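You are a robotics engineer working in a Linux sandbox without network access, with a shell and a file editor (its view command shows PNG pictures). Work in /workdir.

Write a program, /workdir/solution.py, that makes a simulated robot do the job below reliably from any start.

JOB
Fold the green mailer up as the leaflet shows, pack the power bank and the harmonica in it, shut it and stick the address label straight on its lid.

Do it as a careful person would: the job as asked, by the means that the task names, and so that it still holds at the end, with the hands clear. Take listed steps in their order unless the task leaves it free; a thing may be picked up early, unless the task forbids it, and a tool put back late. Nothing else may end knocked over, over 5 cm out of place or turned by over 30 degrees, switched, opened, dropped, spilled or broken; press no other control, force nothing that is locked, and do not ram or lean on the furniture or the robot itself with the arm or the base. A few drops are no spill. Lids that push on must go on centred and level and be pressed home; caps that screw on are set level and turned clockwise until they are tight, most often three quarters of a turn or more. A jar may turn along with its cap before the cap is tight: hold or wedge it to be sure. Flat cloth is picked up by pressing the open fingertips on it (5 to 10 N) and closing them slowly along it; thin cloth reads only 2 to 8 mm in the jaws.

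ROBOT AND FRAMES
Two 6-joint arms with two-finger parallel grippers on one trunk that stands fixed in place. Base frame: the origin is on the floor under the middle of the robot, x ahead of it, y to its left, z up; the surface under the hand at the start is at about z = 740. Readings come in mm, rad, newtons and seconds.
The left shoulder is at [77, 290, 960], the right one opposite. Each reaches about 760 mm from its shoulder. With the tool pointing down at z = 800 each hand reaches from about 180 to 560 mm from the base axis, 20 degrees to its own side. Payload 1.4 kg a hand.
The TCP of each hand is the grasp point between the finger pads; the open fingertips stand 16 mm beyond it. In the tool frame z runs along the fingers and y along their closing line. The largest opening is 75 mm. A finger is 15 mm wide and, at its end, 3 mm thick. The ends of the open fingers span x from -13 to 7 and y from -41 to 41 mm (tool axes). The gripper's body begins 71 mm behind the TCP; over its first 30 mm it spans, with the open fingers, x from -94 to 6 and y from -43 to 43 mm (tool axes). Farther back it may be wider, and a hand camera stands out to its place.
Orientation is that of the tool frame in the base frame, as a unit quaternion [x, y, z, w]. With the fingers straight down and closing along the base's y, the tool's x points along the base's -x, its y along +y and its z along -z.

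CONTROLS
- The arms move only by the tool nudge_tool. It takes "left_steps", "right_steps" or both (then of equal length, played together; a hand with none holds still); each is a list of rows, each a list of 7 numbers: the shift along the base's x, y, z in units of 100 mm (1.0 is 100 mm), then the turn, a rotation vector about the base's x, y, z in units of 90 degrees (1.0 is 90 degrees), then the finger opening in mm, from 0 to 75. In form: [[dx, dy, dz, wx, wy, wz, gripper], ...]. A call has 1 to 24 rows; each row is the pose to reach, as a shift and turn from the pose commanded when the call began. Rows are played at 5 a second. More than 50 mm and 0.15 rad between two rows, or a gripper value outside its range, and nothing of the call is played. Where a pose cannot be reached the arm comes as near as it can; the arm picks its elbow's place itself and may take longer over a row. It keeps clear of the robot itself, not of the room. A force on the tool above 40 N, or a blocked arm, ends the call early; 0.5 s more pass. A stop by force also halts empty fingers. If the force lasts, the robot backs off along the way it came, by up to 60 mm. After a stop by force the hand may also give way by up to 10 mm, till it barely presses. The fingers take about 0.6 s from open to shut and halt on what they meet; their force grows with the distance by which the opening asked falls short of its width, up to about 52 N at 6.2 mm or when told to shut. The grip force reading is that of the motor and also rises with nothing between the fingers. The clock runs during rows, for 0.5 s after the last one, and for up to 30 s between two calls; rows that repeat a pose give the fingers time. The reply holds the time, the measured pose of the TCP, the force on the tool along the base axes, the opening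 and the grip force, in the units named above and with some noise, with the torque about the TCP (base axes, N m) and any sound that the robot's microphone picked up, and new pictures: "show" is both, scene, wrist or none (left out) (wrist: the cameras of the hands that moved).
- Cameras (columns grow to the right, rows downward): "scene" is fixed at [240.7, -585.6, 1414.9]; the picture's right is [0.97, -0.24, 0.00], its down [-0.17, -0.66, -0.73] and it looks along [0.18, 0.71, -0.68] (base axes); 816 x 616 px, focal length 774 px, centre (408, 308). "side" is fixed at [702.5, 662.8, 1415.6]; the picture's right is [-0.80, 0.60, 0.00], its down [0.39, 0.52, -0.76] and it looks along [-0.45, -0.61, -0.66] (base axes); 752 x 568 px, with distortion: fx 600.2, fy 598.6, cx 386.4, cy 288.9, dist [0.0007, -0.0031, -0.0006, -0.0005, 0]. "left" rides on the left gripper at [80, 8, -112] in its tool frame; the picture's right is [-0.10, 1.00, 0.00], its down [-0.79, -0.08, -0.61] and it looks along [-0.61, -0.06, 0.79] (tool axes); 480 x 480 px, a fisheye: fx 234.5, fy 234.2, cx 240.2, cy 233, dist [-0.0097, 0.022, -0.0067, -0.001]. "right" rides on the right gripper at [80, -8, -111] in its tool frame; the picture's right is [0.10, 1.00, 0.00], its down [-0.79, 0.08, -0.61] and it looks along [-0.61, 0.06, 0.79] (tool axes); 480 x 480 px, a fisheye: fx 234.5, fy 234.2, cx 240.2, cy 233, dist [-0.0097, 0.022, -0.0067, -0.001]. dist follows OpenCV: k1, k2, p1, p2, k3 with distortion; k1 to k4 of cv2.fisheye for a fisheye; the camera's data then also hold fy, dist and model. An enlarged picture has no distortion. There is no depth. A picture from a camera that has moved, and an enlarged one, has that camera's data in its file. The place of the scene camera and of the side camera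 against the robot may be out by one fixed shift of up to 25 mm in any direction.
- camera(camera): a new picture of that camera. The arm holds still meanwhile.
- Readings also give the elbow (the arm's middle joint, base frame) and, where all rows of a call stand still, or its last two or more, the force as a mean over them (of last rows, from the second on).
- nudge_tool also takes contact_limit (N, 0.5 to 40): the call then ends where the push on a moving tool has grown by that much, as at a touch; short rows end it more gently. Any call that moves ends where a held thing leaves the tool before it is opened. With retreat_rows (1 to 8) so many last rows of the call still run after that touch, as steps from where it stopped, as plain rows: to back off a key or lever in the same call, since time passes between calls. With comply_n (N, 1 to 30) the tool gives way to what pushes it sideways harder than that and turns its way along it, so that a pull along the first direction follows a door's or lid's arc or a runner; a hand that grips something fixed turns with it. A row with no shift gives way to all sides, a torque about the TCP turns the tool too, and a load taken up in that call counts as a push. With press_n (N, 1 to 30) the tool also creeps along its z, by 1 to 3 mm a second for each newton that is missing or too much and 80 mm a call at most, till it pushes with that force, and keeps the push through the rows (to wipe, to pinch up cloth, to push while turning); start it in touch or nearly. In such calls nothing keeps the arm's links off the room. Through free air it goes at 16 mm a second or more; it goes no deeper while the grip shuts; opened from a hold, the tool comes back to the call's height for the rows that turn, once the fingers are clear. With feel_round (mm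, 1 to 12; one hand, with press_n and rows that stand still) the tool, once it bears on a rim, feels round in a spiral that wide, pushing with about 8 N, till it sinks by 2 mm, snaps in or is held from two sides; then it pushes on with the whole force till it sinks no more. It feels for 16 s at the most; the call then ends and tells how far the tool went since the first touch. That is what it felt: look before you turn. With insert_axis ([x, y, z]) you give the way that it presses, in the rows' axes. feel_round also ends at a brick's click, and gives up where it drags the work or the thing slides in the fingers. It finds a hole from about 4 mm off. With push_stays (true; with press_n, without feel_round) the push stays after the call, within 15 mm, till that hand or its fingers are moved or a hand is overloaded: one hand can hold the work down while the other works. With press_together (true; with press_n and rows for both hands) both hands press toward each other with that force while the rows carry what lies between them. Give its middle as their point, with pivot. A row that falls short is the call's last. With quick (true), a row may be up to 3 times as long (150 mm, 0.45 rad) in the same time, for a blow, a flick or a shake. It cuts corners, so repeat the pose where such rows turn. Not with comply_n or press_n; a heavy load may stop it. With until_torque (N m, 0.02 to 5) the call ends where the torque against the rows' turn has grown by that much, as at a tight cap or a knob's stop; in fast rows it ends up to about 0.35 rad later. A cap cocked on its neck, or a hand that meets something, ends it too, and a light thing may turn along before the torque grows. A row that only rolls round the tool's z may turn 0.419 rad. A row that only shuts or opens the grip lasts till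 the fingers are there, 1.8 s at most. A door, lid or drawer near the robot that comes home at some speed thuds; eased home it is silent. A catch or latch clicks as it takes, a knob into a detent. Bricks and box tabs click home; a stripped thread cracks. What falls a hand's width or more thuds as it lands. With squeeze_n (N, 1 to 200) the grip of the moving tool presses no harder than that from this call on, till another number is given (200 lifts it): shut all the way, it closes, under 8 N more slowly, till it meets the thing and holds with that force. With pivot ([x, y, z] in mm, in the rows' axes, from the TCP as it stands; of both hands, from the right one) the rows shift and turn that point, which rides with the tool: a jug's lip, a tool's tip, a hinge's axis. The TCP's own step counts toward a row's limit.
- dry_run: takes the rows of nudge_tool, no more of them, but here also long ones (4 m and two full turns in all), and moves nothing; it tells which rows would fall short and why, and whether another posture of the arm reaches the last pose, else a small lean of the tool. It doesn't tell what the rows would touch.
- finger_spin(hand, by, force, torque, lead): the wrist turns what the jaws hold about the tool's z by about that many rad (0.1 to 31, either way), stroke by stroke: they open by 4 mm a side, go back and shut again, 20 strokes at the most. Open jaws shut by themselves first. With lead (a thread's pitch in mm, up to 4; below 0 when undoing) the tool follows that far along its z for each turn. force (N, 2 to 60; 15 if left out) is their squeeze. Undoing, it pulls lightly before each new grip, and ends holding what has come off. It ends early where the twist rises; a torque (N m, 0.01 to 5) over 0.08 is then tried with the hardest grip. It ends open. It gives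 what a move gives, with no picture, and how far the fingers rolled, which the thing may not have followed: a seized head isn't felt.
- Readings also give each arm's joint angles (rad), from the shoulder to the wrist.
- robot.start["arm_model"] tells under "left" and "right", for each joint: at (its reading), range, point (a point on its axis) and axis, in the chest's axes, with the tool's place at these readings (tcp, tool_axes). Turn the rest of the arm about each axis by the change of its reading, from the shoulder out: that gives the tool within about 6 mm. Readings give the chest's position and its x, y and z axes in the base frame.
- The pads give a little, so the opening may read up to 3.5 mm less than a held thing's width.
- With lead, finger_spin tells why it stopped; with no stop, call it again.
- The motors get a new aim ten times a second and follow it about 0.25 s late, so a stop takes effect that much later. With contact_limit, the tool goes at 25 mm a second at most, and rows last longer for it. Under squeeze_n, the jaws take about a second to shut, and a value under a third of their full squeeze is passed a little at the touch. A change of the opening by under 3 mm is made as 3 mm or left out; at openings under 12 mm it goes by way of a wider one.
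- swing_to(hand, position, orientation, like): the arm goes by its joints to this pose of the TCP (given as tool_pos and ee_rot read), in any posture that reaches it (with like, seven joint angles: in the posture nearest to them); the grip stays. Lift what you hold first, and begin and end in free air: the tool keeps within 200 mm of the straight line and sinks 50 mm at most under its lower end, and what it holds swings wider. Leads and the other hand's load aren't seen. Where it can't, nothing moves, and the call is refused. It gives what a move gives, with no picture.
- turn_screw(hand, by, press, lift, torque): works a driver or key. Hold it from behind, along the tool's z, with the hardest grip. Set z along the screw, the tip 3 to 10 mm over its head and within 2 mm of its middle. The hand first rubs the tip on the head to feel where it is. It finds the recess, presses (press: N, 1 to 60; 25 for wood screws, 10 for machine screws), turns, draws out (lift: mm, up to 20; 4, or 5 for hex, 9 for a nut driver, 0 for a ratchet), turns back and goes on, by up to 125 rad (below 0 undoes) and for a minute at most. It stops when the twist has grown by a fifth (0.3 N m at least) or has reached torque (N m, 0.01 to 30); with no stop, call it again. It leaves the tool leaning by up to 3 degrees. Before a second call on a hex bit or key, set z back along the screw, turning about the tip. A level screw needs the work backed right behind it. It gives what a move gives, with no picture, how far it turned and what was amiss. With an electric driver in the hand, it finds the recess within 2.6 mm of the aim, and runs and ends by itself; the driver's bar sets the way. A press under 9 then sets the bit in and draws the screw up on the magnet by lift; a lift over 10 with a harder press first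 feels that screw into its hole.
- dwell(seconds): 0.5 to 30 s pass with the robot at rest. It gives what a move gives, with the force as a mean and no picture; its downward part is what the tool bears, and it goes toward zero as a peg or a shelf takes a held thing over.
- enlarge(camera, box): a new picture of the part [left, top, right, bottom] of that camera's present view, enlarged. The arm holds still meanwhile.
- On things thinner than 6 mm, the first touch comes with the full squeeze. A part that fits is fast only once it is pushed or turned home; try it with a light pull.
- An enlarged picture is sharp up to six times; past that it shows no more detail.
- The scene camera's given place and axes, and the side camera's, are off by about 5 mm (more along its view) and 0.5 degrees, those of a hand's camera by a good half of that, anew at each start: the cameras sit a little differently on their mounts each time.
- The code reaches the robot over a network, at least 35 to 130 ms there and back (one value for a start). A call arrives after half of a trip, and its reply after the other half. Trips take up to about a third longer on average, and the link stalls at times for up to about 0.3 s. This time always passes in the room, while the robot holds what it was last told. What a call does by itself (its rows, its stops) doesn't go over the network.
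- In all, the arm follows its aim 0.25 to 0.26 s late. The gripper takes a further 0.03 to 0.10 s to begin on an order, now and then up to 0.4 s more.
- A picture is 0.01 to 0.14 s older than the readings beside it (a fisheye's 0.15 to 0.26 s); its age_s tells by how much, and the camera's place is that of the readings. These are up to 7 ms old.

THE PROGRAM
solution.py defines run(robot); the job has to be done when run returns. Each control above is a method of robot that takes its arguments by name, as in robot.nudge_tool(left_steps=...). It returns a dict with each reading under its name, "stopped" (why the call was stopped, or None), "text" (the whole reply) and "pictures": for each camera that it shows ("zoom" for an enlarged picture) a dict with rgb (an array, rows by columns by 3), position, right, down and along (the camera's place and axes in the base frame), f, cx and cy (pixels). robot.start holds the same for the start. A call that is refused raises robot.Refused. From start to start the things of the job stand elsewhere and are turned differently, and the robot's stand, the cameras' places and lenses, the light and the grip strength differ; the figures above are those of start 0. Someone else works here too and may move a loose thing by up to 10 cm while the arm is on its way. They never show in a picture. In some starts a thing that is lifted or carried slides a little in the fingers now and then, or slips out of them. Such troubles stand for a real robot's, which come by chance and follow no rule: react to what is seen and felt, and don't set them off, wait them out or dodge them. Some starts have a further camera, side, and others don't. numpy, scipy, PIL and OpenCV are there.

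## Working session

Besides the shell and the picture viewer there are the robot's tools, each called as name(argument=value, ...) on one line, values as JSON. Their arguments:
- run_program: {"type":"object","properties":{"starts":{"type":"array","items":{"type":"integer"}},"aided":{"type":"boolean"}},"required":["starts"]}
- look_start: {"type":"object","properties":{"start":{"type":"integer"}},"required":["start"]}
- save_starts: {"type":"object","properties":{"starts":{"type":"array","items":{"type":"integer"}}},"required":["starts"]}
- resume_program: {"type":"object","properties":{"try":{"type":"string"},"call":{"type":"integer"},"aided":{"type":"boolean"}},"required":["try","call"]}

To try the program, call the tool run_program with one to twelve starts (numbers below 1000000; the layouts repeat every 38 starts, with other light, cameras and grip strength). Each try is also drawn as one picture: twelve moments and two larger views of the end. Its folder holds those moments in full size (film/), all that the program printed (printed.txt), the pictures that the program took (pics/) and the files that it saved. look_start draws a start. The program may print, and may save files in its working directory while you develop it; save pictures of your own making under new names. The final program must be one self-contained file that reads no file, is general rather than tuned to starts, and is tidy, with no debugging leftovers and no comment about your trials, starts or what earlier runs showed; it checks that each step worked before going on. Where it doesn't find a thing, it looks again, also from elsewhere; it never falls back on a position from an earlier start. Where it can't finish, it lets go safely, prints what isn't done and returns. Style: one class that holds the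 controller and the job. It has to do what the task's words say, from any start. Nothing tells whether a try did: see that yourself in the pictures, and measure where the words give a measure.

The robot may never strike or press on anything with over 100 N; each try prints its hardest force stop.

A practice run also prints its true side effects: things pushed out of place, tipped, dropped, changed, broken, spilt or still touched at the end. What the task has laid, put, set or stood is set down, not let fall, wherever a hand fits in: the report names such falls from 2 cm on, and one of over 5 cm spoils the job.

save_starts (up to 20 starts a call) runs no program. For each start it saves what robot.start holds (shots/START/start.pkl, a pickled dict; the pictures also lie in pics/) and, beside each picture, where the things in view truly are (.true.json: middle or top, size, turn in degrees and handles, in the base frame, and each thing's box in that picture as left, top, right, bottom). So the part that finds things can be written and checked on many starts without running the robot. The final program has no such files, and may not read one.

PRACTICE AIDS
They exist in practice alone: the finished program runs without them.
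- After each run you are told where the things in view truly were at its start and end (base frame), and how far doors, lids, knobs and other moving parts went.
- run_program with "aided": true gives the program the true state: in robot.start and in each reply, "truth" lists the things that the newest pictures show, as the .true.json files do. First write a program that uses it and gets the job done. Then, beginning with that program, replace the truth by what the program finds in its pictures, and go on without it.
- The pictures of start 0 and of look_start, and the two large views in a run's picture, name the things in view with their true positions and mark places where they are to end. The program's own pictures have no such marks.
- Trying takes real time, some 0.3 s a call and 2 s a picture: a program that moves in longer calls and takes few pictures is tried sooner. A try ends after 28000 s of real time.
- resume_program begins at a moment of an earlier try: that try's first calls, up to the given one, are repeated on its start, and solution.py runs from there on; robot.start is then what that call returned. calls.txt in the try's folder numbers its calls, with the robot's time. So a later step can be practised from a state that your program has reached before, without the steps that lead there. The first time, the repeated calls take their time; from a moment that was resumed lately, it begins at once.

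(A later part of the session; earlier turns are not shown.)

View /workdir/runs/063_start37/film.png

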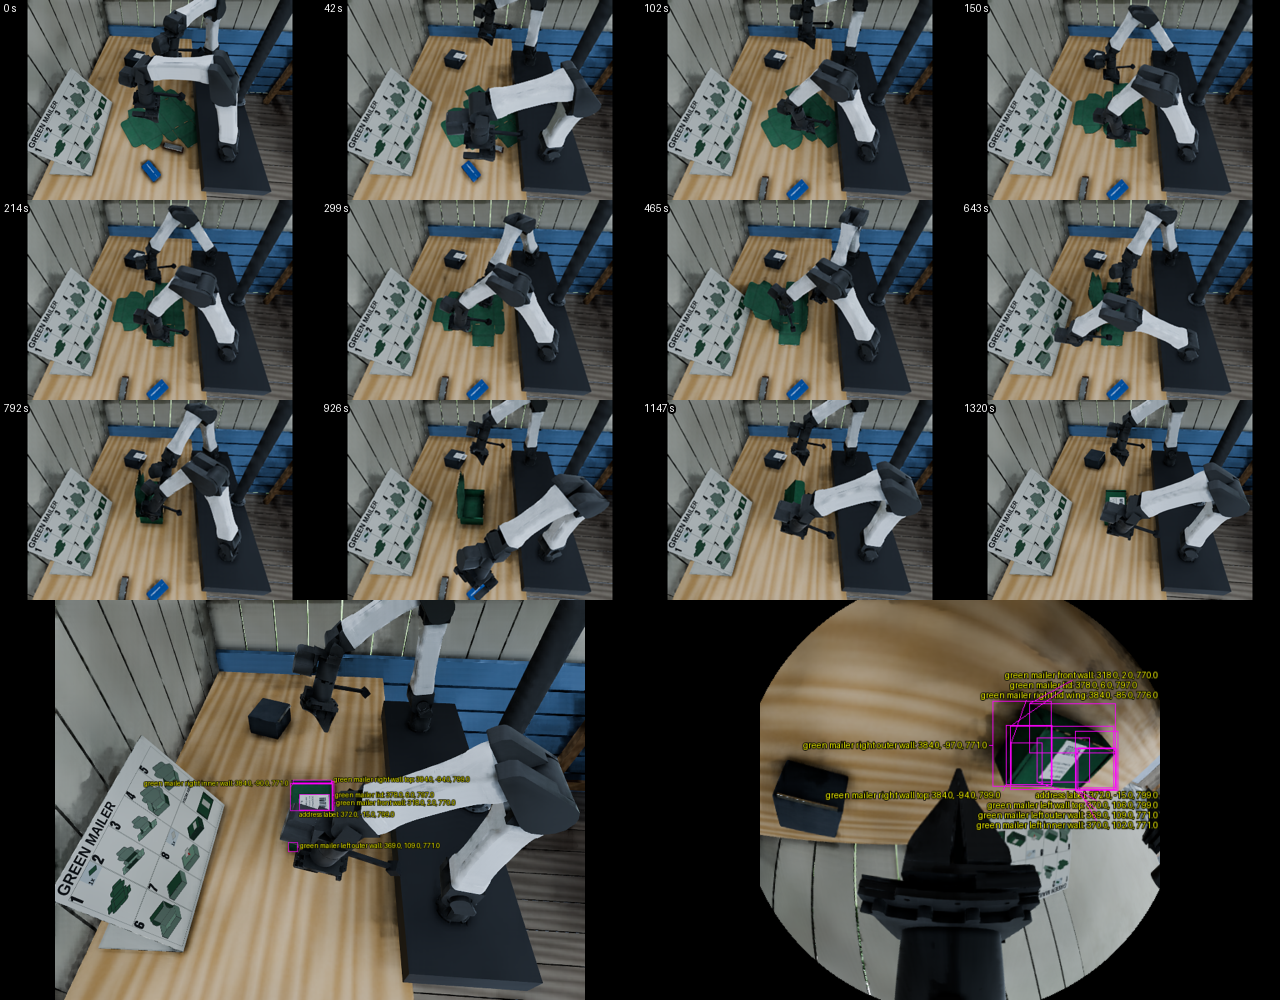

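```bash
cd /workdir; wc -l dev/*.py; cat solution.py
```

```text
    27 dev/cam.py
   762 dev/core.py
    73 dev/devrun.py
    99 dev/devtools.py
    51 dev/flat.py
  1130 dev/job.py
   675 dev/job_v7.py
    38 dev/kin.py
    29 dev/l1.py
    12 dev/l2.py
    13 dev/l3.py
    18 dev/lay.py
     3 dev/leaf.py
     9 dev/m1.py
    23 dev/m2.py
    54 dev/mock.py
    17 dev/mont.py
    11 dev/o1.py
    25 dev/o2.py
    57 dev/opt.py
    58 dev/p1.py
     8 dev/p2.py
    24 dev/p3.py
    16 dev/s1.py
    32 dev/s2.py
    11 dev/s3.py
     5 dev/s4.py
    14 dev/s5.py
    17 dev/s6.py
    10 dev/s7.py
    20 dev/s8.py
    11 dev/summ.py
     7 dev/t1.py
    20 dev/t10.py
    18 dev/t11.py
    17 dev/t12.py
    16 dev/t13.py
    18 dev/t2.py
    16 dev/t3.py
    28 dev/t4.py
    33 dev/t5.py
    22 dev/t6.py
    35 dev/t7.py
    18 dev/t8.py
    16 dev/t9.py
  3616 total
import sys
sys.path.insert(0,'/workdir/dev')
import devrun
def run(robot):devrun.go(robot,'sync')
```

```bash
cd /workdir; sed -n 1,420p dev/core.py
```

```text
"""Folds the green mailer, packs it, shuts it and labels it."""
import functools
import re

import cv2
import numpy as np
from scipy.ndimage import map_coordinates
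from scipy.spatial.transform import Rotation

HANDS = ("left", "right")
DEG = np.pi / 180
UP = np.array([0.0, 0.0, 1.0])
TABLE = 740.0
CARD = 3.0
JOINTS = [0, 1, 3, 4, 5, 6]
TIP = np.array([1.0, 0.0, 16.0])

CELL = 4.0
GRID = np.dstack(np.meshgrid(np.arange(-60, 1000, CELL), np.arange(-880, 800, CELL), indexing="ij"))
WIDEST = 62 * DEG

# Half length, half width, and the heights of foot and top.
THINGS = {"power bank": (44, 23, TABLE, TABLE + 18), "harmonica": (46, 13, TABLE, TABLE + 18),
          "label": (28, 42, TABLE + 75, TABLE + 75)}
ITEMS = ("power bank", "harmonica")

# An arm's errors: joint zeros, backlash, sag, shift and turn of its foot, shift and turn of its camera.
ARM_MEAN = np.r_[0, 0, 0.7, 0, 0, 0, 0.15, 0.1, 0.03, 0.15, 0.13, 0.18, 0.05, -0.27, 0.85, 0.35,
                 0, 0, -1.5, 0, -0.75, 0, np.zeros(6)]
ARM_SPREAD = np.r_[0.6, 1, 1, 3.5, 2, 2.5, [0.04] * 6, 0.04, 0.08, 0.25, 0.25,
                   14, 8, 5, 0.7, 0.6, 0.3, 3, 3, 3, 0.25, 0.25, 0.25]
FRICTION = np.array([0.33, 1.35, 0.9, 1.15, 1.05, 0.88]) * DEG
STIFFNESS = np.array([80.0, 80.0, 80.0, 10.0, 10.0, 10.0]) * 1000


def mirrored(points):
    return [(-x, y) for x, y in points[::-1]]


def blank_panels():
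    """The flat blank: name -> (parent, point on the hinge, hinge axis, outline, numbers of the cut edges)."""
    notch = [(5, -108.7), (8.7, -112.5), (10, -117.8), (99.9, -117.8), (99.9, -58.9)]
    tuck = [(88, 231.2), (88, 266), (84.3, 275.7), (78, 282.6), (67, 286.3)]
    panels = {
        "base": (None, (0, 0), (1, 0), [(103.3, -58.9), (103.3, 58.9), (-103.3, 58.9), (-103.3, -58.9)], []),
        "front": ("base", (0, -58.9), (-1, 0), mirrored(notch) + [(0, -107.5)] + notch, [1, 8]),
        "back": ("base", (0, 58.9), (1, 0), [(99.9, 58.9), (99.9, 116.7), (-99.9, 116.7), (-99.9, 58.9)], []),
        "lid": ("back", (0, 116.7), (1, 0), [(92.1, 116.7), (92.1, 231.2), (-92.1, 231.2), (-92.1, 116.7)], []),
        "tuck": ("lid", (0, 231.2), (1, 0), tuck + mirrored(tuck), range(9)),
    }
    ear = [(99.9, 62.7), (153, 62.7), (156.2, 66), (156.2, 99.7), (132, 113.6), (99.9, 116.1)]
    wing = [(92.1, 120), (101, 122.7), (112.6, 129.8), (123.2, 140), (133.4, 154.2), (142.1, 170.5),
            (142.1, 209.8), (92.1, 227.8)]
    sides = {
        "front ear": ("front", 99.9, [(x, -y) for x, y in ear[::-1]], range(5)),
        "back ear": ("back", 99.9, ear, range(5)),
        "outer": ("base", 103.3, [(103.3, -61), (161.2, -61), (161.2, 61), (103.3, 61)], [0, 2]),
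        "top": ("outer", 161.2, [(161.2, -57.3), (168.1, -57), (168.1, 57), (161.2, 57.3)], []),
        "inner": ("top", 168.1, [(168.1, -57), (226.1, -53.7), (226.1, 53.7), (168.1, 57)], range(3)),
        "wing": ("lid", 92.1, wing, range(7)),
    }
    for side, sign in (("right", 1), ("left", -1)):
        for name, (parent, x, outline, cut) in sides.items():
            parent = f"{side} {parent}" if parent in sides else parent
            if sign < 0:
                outline, cut = mirrored(outline), [len(outline) - 2 - k for k in cut]
            panels[f"{side} {name}"] = (parent, (sign * x, 0), (0, -sign), outline, cut)
    return {name: (parent, np.array([*point, 0.0]), np.array([*axis, 0.0]), np.array(outline, float), list(cut))
            for name, (parent, point, axis, outline, cut) in panels.items()}


PANELS = blank_panels()
NAMES = list(PANELS)
BLANK = [panel[3] for panel in PANELS.values()]
ARM_AT = {"left": slice(0, 28), "right": slice(28, 56)}
BOX_AT = slice(56, 59)
FOLD_AT = {name: 58 + k for k, name in enumerate(NAMES) if k}
STATES = 58 + len(NAMES)


class Unfinished(Exception):
    """A step that could not be done."""


def unit(v):
    v = np.asarray(v, float)
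    return v / np.maximum(np.linalg.norm(v, axis=-1, keepdims=True), 1e-12)


def skew(v):
    return np.array([[0, -v[2], v[1]], [v[2], 0, -v[0]], [-v[1], v[0], 0]])


def turn(vector):
    angle = np.sqrt(np.dot(vector, vector))
    if angle < 1e-12:
        return np.eye(3)
    k = skew(np.asarray(vector) / angle)
    return np.eye(3) + np.sin(angle) * k + (1 - np.cos(angle)) * k @ k


def turn_of(matrix):
    return cv2.Rodrigues(np.ascontiguousarray(matrix))[0].ravel()


def frame(position=(0, 0, 0), axes=np.eye(3)):
    t = np.eye(4)
    t[:3, :3], t[:3, 3] = axes, position
    return t


def hinge(point, vector):
    r = turn(vector)
    return frame(point - r @ point, r)


def inverse(t):
    return frame(-t[:3, :3].T @ t[:3, 3], t[:3, :3].T)


def apply(t, points):
    return np.asarray(points, float) @ t[:3, :3].T + t[:3, 3]


def blend(a, b, share):
    """The pose that lies the given share of the way from a to b."""
    return frame(a[:3, 3] + share * (b[:3, 3] - a[:3, 3]), turn(share * turn_of(b[:3, :3] @ a[:3, :3].T)) @ a[:3, :3])


def hold_at(point, heading, lean_x=0.0, lean_y=0.0):
    """A fingertip pose: the camera side faces the heading, and the wrist leans toward +x and +y (degrees)."""
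    c, s = np.cos(heading * DEG), np.sin(heading * DEG)
    down = np.array([[c, s, 0], [s, -c, 0], [0, 0, -1.0]])
    return frame(point, turn(np.array([-lean_y, lean_x, 0]) * DEG) @ down)


def project(lens, local):
    """Pixels (centres at whole numbers) of points given in the camera's axes."""
    x, y, z = local[..., 0], local[..., 1], local[..., 2]
    if lens.get("model") == "fisheye":
        radius = np.hypot(x, y) + 1e-9
        angle = np.arctan2(radius, z)
        scale = angle * np.polyval([*lens["dist"][::-1], 1], angle ** 2) / radius
    else:
        scale = 1 / np.maximum(z, 1e-3)
    return np.stack([lens["cx"] + lens["f"] * scale * x, lens["cy"] + lens.get("fy", lens["f"]) * scale * y], -1) - 0.5


def disc(radius):
    return cv2.getStructuringElement(cv2.MORPH_ELLIPSE, (2 * radius + 1, 2 * radius + 1))


def rectangle(left, right, near, far):
    return np.array([(left, near), (right, near), (right, far), (left, far)], float)


def laid(outline, place):
    """An outline, turned and shifted to a place (x, y, degrees), or to each of many."""
    place = np.asarray(place, float)
    points = (outline[..., 0] + 1j * outline[..., 1]) * np.exp(1j * DEG * place[..., 2:]) + place[..., :1] + 1j * place[..., 1:2]
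    return np.stack([points.real, points.imag], -1).reshape(place.shape[:-1] + outline.shape)


def on_map(cells, points):
    return map_coordinates(cells, np.moveaxis((points - GRID[0, 0]) / CELL, -1, 0), order=1, mode="nearest")


def shortfall(value, least, scale):
    """A cost that grows with how far a value falls short of the least that will do."""
    return (np.maximum(least - value, 0) / scale) ** 2


def drawn(outlines, origin=GRID[0, 0], shape=GRID.shape[:2]):
    """The cells of the map that some outlines cover."""
    cells = np.zeros(shape, np.uint8)
    for outline in outlines:
        cv2.fillPoly(cells, [np.round((outline - origin)[:, ::-1] / CELL).astype(np.int32)], 1)
    return cells


def distance_from(cells):
    return cv2.distanceTransform(np.uint8(cells == 0), cv2.DIST_L2, 5) * CELL


def best_place(layers, yaws, allowed=True):
    """The score and place at which a pattern fits best. Each layer is (map, outlines it fills, outlines left out)."""
    best, radius = (-1, None), int(max(np.linalg.norm(np.vstack(layer[1]), axis=1).max() for layer in layers) / CELL) + 2
    for yaw in yaws:
        scores = []
        for evidence, *outlines in layers:
            filled, left_out = (drawn([laid(outline, (0, 0, yaw)) for outline in part], -radius * CELL, (2 * radius + 1,) * 2)
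                                for part in outlines)
            pattern = np.float32(filled > left_out)
            scores.append(cv2.filter2D(np.float32(evidence), -1, pattern / pattern.sum(), borderType=cv2.BORDER_CONSTANT))
        score = np.where(allowed, (np.mean(scores, 0) + np.min(scores, 0)) / 2, -1)
        if score.max() > best[0]:
            best = score.max(), np.r_[GRID[np.unravel_index(score.argmax(), score.shape)], yaw]
    return best


def placed(place, height=TABLE):
    return frame([*place[:2], height], turn(place[2] * DEG * UP))


def sample(image, pixels):
    return map_coordinates(image, [pixels[..., 1], pixels[..., 0]], order=1, mode="constant", cval=np.nan)


def inside(outline, points):
    a, b = outline, np.roll(outline, -1, 0)
    x, y = points[..., 0, None], points[..., 1, None]
    rise = np.where(b[:, 1] == a[:, 1], 1e-9, b[:, 1] - a[:, 1])
    crossed = ((a[:, 1] > y) != (b[:, 1] > y)) & (x < a[:, 0] + (y - a[:, 1]) * (b[:, 0] - a[:, 0]) / rise)
    return crossed.sum(-1) % 2 == 1


@functools.lru_cache(maxsize=None)
def hand_balls(opening):
    """Balls (x, y, z, radius) that cover a gripper, its wrist and its camera, in the fingertips' frame."""
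    balls = []
    for depth in (2, 7, 13, 20, 28, 36, 45, 54, 62):
        back = np.interp(depth, [0, 7, 29, 50, 63, 70], [-6, -12, -32, -52, -72, -95])
        half = np.interp(depth, [0, 6, 26, 70], [2.5, 3, 7, 27]) / 2
        for x in np.linspace(back + half, 6 - half, int((6 - back) / max(2 * half, 8)) + 2):
            balls += [(x, side * (opening / 2 + half), -depth, half) for side in (-1, 1)]
    wide = max(46, opening / 2 + 27) - 10
    balls += [(x, y, -depth, 10) for x in np.linspace(-85, -4, 6) for y in np.linspace(-wide, wide, 7) for depth in (81, 95)]
    balls += [(-45, 0, -depth, 31) for depth in (125, 150, 175)]
    balls += [(x, 0, -136, 8) for x in range(-5, 75, 13)] + [(85, 0, -136, 23)]
    return np.array(balls)


def block_gaps(block, balls):
    """How far each ball is from a block (pose, half sizes), and the direction away from it."""
    pose, half = block
    local = apply(inverse(pose), balls[:, :3])
    over = abs(local) - half
    outside = np.maximum(over, 0) + 1e-6 * (over == over.max(1, keepdims=True))
    gaps = np.linalg.norm(outside, axis=1) + np.minimum(over.max(1), 0) - balls[:, 3]
    return gaps, unit(outside * np.sign(local)) @ pose[:3, :3].T


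def panel_gaps(frames, name, balls):
    """How far each ball is from a panel."""
    local, a = apply(inverse(frames[name]), balls[:, :3]), PANELS[name][3]
    side = np.roll(a, -1, 0) - a
    offset = local[:, None, :2] - a
    share = np.clip((offset * side).sum(2) / (side ** 2).sum(1), 0, 1)
    beside = np.linalg.norm(offset - share[..., None] * side, axis=2).min(1) * ~inside(a, local[:, :2])
    return np.hypot(beside, np.maximum(abs(local[:, 2]) - CARD / 2, 0)) - balls[:, 3]


class MailerJob:
    """The controller of both arms, the estimate of arms and mailer, and the steps of the job."""

    def __init__(self, robot):
        self.robot = robot
        self.reply = robot.start
        self.model, self.joints, self.command, self.aim, self.way = {}, {}, {}, {}, {}
        self.lag, self.lag_spread, self.grip, self.goal, self.mount = {}, {}, {}, {}, {}
        self.obstacles, self.clicks = {}, 0
        chest = np.array(robot.start["chest position"])
        for hand in HANDS:
            m = robot.start["arm_model"][hand]
            axes = Rotation.from_matrix(np.array(m["tool_axes"]).T).as_matrix()
            self.model[hand] = dict(at=np.array(m["at"])[JOINTS], range=np.array(m["range"])[JOINTS],
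                                    point=np.array(m["point"])[JOINTS] + chest, axis=unit(m["axis"])[JOINTS],
                                    tool=frame(np.array(m["tcp"]) + chest, axes))
            self.way[hand] = np.zeros(6)
            self.lag[hand] = np.stack([np.zeros(6), FRICTION], 1)
            self.lag_spread[hand] = np.array([np.diag([0.3 * f, 0.3 * f]) ** 2 for f in FRICTION])
            self.grip[hand] = robot.start[f"{hand}_opening"]
        self.state = np.r_[ARM_MEAN, ARM_MEAN, np.zeros(STATES - 56)]
        self.spread = np.diag(np.r_[ARM_SPREAD, ARM_SPREAD, 30, 30, 8, np.full(STATES - 59, 0.05)] ** 2)
        self.note(robot.start)
        for hand in HANDS:
            self.command[hand], self.aim[hand] = self.read_tool(hand), self.joints[hand]
            self.goal[hand] = self.tip(hand)

    def trace(self, *what):
        pass

    # ---- the arms

    def chain(self, hand, q):
        """The tool's pose at these joint angles, and each joint's point and axis."""
        m, t = self.model[hand], np.eye(4)
        points, axes = np.empty((6, 3)), np.empty((6, 3))
        for j in range(6):
            points[j], axes[j] = apply(t, m["point"][j]), t[:3, :3] @ m["axis"][j]
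            t = t @ hinge(m["point"][j], m["axis"][j] * (q[j] - m["at"][j]))
        return t @ m["tool"], points, axes

    def solve(self, hand, tip, seed, limits):
        """Joint angles within limits for a fingertip pose, its place before its lean, and how far they miss it."""
        q = np.clip(seed, *limits.T)
        weight = np.array([1, 1, 1, 35, 35, 35.0])
        for _ in range(50):
            t, points, axes = self.chain(hand, q)
            place = apply(t, TIP)
            error = np.r_[tip[:3, 3] - place, turn_of(tip[:3, :3] @ t[:3, :3].T)] * weight
            jacobian = np.vstack([np.cross(axes, place - points).T, axes.T]) * weight[:, None]
            for _ in range(2):
                step = np.linalg.solve(jacobian.T @ jacobian + 9 * np.eye(6), jacobian.T @ error)
                stuck = ((q <= limits[:, 0]) & (step < 0)) | ((q >= limits[:, 1]) & (step > 0))
                if not stuck.any():
                    break
                jacobian[:, stuck] = 0
            if abs(step).max() < 1e-4:
                break
            q = np.clip(q + step * min(1, 0.3 / abs(step).max()), *limits.T)
        return q, np.linalg.norm(error)

    def weight_torques(self, hand, q):
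        tool, points, axes = self.chain(hand, q)
        places = np.array([(points[1] + points[2]) / 2, (points[2] + points[3]) / 2, points[4],
                           apply(tool, [-44, 0, -120])])
        weights = np.outer([1.2, 1.0, 0.7, 0.7], -9.81 * UP)
        return np.array([np.cross(places[j:] - points[j + 1], weights[j:]).sum(0) @ axes[j + 1]
                         for j in range(4)]) / 1000

    def joint_errors(self, hand, q, way, state):
        c = state[ARM_AT[hand]]
        return (c[:6] - c[6:12] * way + np.r_[0, c[12:16] * self.weight_torques(hand, q), 0]) * DEG

    def foot(self, hand, state):
        c = state[ARM_AT[hand]]
        return frame(c[16:19]) @ hinge(self.model[hand]["point"][0], c[19:22] * DEG)

    def correction(self, hand, q, way, state):
        """What takes a pose as read to where it truly is."""
        true = self.chain(hand, q + self.joint_errors(hand, q, way, state))[0]
        return self.foot(hand, state) @ true @ inverse(self.chain(hand, q)[0])

    def read_tool(self, hand):
        return frame(self.reply[f"{hand}_tool_pos"], Rotation.from_quat(self.reply[f"{hand}_ee_rot"]).as_matrix())

    def tip(self, hand):
        """The true pose of the fingertips' end."""
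        fix = self.correction(hand, self.joints[hand], self.way[hand], self.state)
        return fix @ self.read_tool(hand) @ frame(TIP)

    def motors_for(self, hand, tip, seed):
        """The joint readings at which the fingertips truly have this pose, and by how much they miss it."""
        errors = self.joint_errors(hand, seed, 0, self.state)
        limits = self.model[hand]["range"] + errors[:, None] + [0.05, -0.05]
        target = inverse(self.foot(hand, self.state)) @ tip
        q, miss = self.solve(hand, target, seed + errors, limits)
        if miss > 5:
            q, miss = min((q, miss), self.solve(hand, target, np.r_[q[0], 0.3, 1.9, 0, 1.57, 0], limits), key=lambda found: found[1])
        return q - self.joint_errors(hand, q - errors, 0, self.state), miss

    def arm_balls(self, hand, q, opening):
        """Balls that cover the hand and the forearm at these joint readings."""
        tool, points, _ = self.chain(hand, q + self.joint_errors(hand, q, 0, self.state))
        foot, balls = self.foot(hand, self.state), hand_balls(round(opening)).copy()
        balls[:, :3] = apply(foot @ tool @ frame(TIP), balls[:, :3])
        links = [points[4] + s * (points[3] - points[4]) for s in (0, 0.5)]
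        links += [points[3] + s * (points[2] - points[3]) for s in np.linspace(0, 1, 7)]
        return np.vstack([balls, np.c_[apply(foot, links), np.full(len(links), 45.0)]])

    def blocks(self, hand):
        """What a hand has to keep clear of, each with its margin: the robot's own platform and the things seen."""
        return [(self.foot(hand, self.state) @ frame([-40, 0, 700]), np.array([214, 900, 206.0])), *self.obstacles.values()]

    def leaned_clear(self, hand, pose, opening):
        """The pose, leaned about the fingertips as far as it takes to clear the blocks."""
        shape = hand_balls(round(opening))
        shape, blocks = shape[shape[:, 2] < -40], self.blocks(hand)
        for _ in range(16):
            balls = np.c_[apply(pose, shape[:, :3]), shape[:, 3]]
            gaps, away = min((block_gaps(block, balls) for block in blocks), key=lambda result: result[0].min())
            k = gaps.argmin()
            if gaps[k] > -0.5:
                return pose
            lever = np.cross(balls[k, :3] - pose[:3, 3], away[k])
            pose = frame(pose[:3, 3], turn(unit(lever) * min(-gaps[k] / np.linalg.norm(lever), 1.5 * DEG)) @ pose[:3, :3])
        if gaps[k] < -6:
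            raise Unfinished(f"the {hand} hand has no room at {np.round(pose[:3, 3])}")
        return pose

    def call(self, control, **arguments):
        try:
            return self.note(getattr(self.robot, control)(**arguments))
        except self.robot.Refused as refusal:
            raise Unfinished(f"the robot refused a move ({refusal})") from None

    def note(self, reply):
        if "left_tool_pos" in reply:
            self.reply = reply
            for line in reply.get("text", "").split("\n"):
                if line.startswith("heard"):
                    self.clicks += line.count("click")
                    self.trace("SOUND", None, line[7:60])
            for hand in HANDS:
                self.joints[hand] = np.array(reply[f"{hand}_joint angles"])[JOINTS]
        return reply

    def learn_lag(self, hand):
        """Updates how far each joint rests behind its aim, from a move through free air."""
        for j in np.nonzero(abs(self.way[hand]) > 0.99)[0]:
            row = np.array([1, self.way[hand][j]])
            spread = self.lag_spread[hand][j] + np.diag([0.08, 0.04]) ** 2 * FRICTION[j] ** 2
            gain = spread @ row / (row @ spread @ row + (0.15 * FRICTION[j]) ** 2)
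            surprise = self.aim[hand][j] - self.joints[hand][j] - row @ self.lag[hand][j]
            self.lag[hand][j] += gain * np.clip(surprise, -FRICTION[j], FRICTION[j])
            self.lag_spread[hand][j] = spread - np.outer(gain, row @ spread)

    def aims(self, hand, track):
        """The motors' aims and ways along a track of (fingertip pose, opening, push), with friction made up for."""
        q, way, result = self.joints[hand], self.way[hand], []
        limits = self.model[hand]["range"]
        for pose, opening, push in track:
            new, miss = self.motors_for(hand, self.leaned_clear(hand, pose, opening), q)
            if miss > 10:
                raise Unfinished(f"the {hand} hand cannot reach {np.round(pose[:3, 3])}")
            way = np.clip(way + (new - q) / (0.1 * DEG), -1, 1)
            q = new
            aim = q + self.lag[hand][:, 0] + (self.lag[hand][:, 1] + self.state[ARM_AT[hand]][6:12] * DEG) * way
            if push is not None:
```

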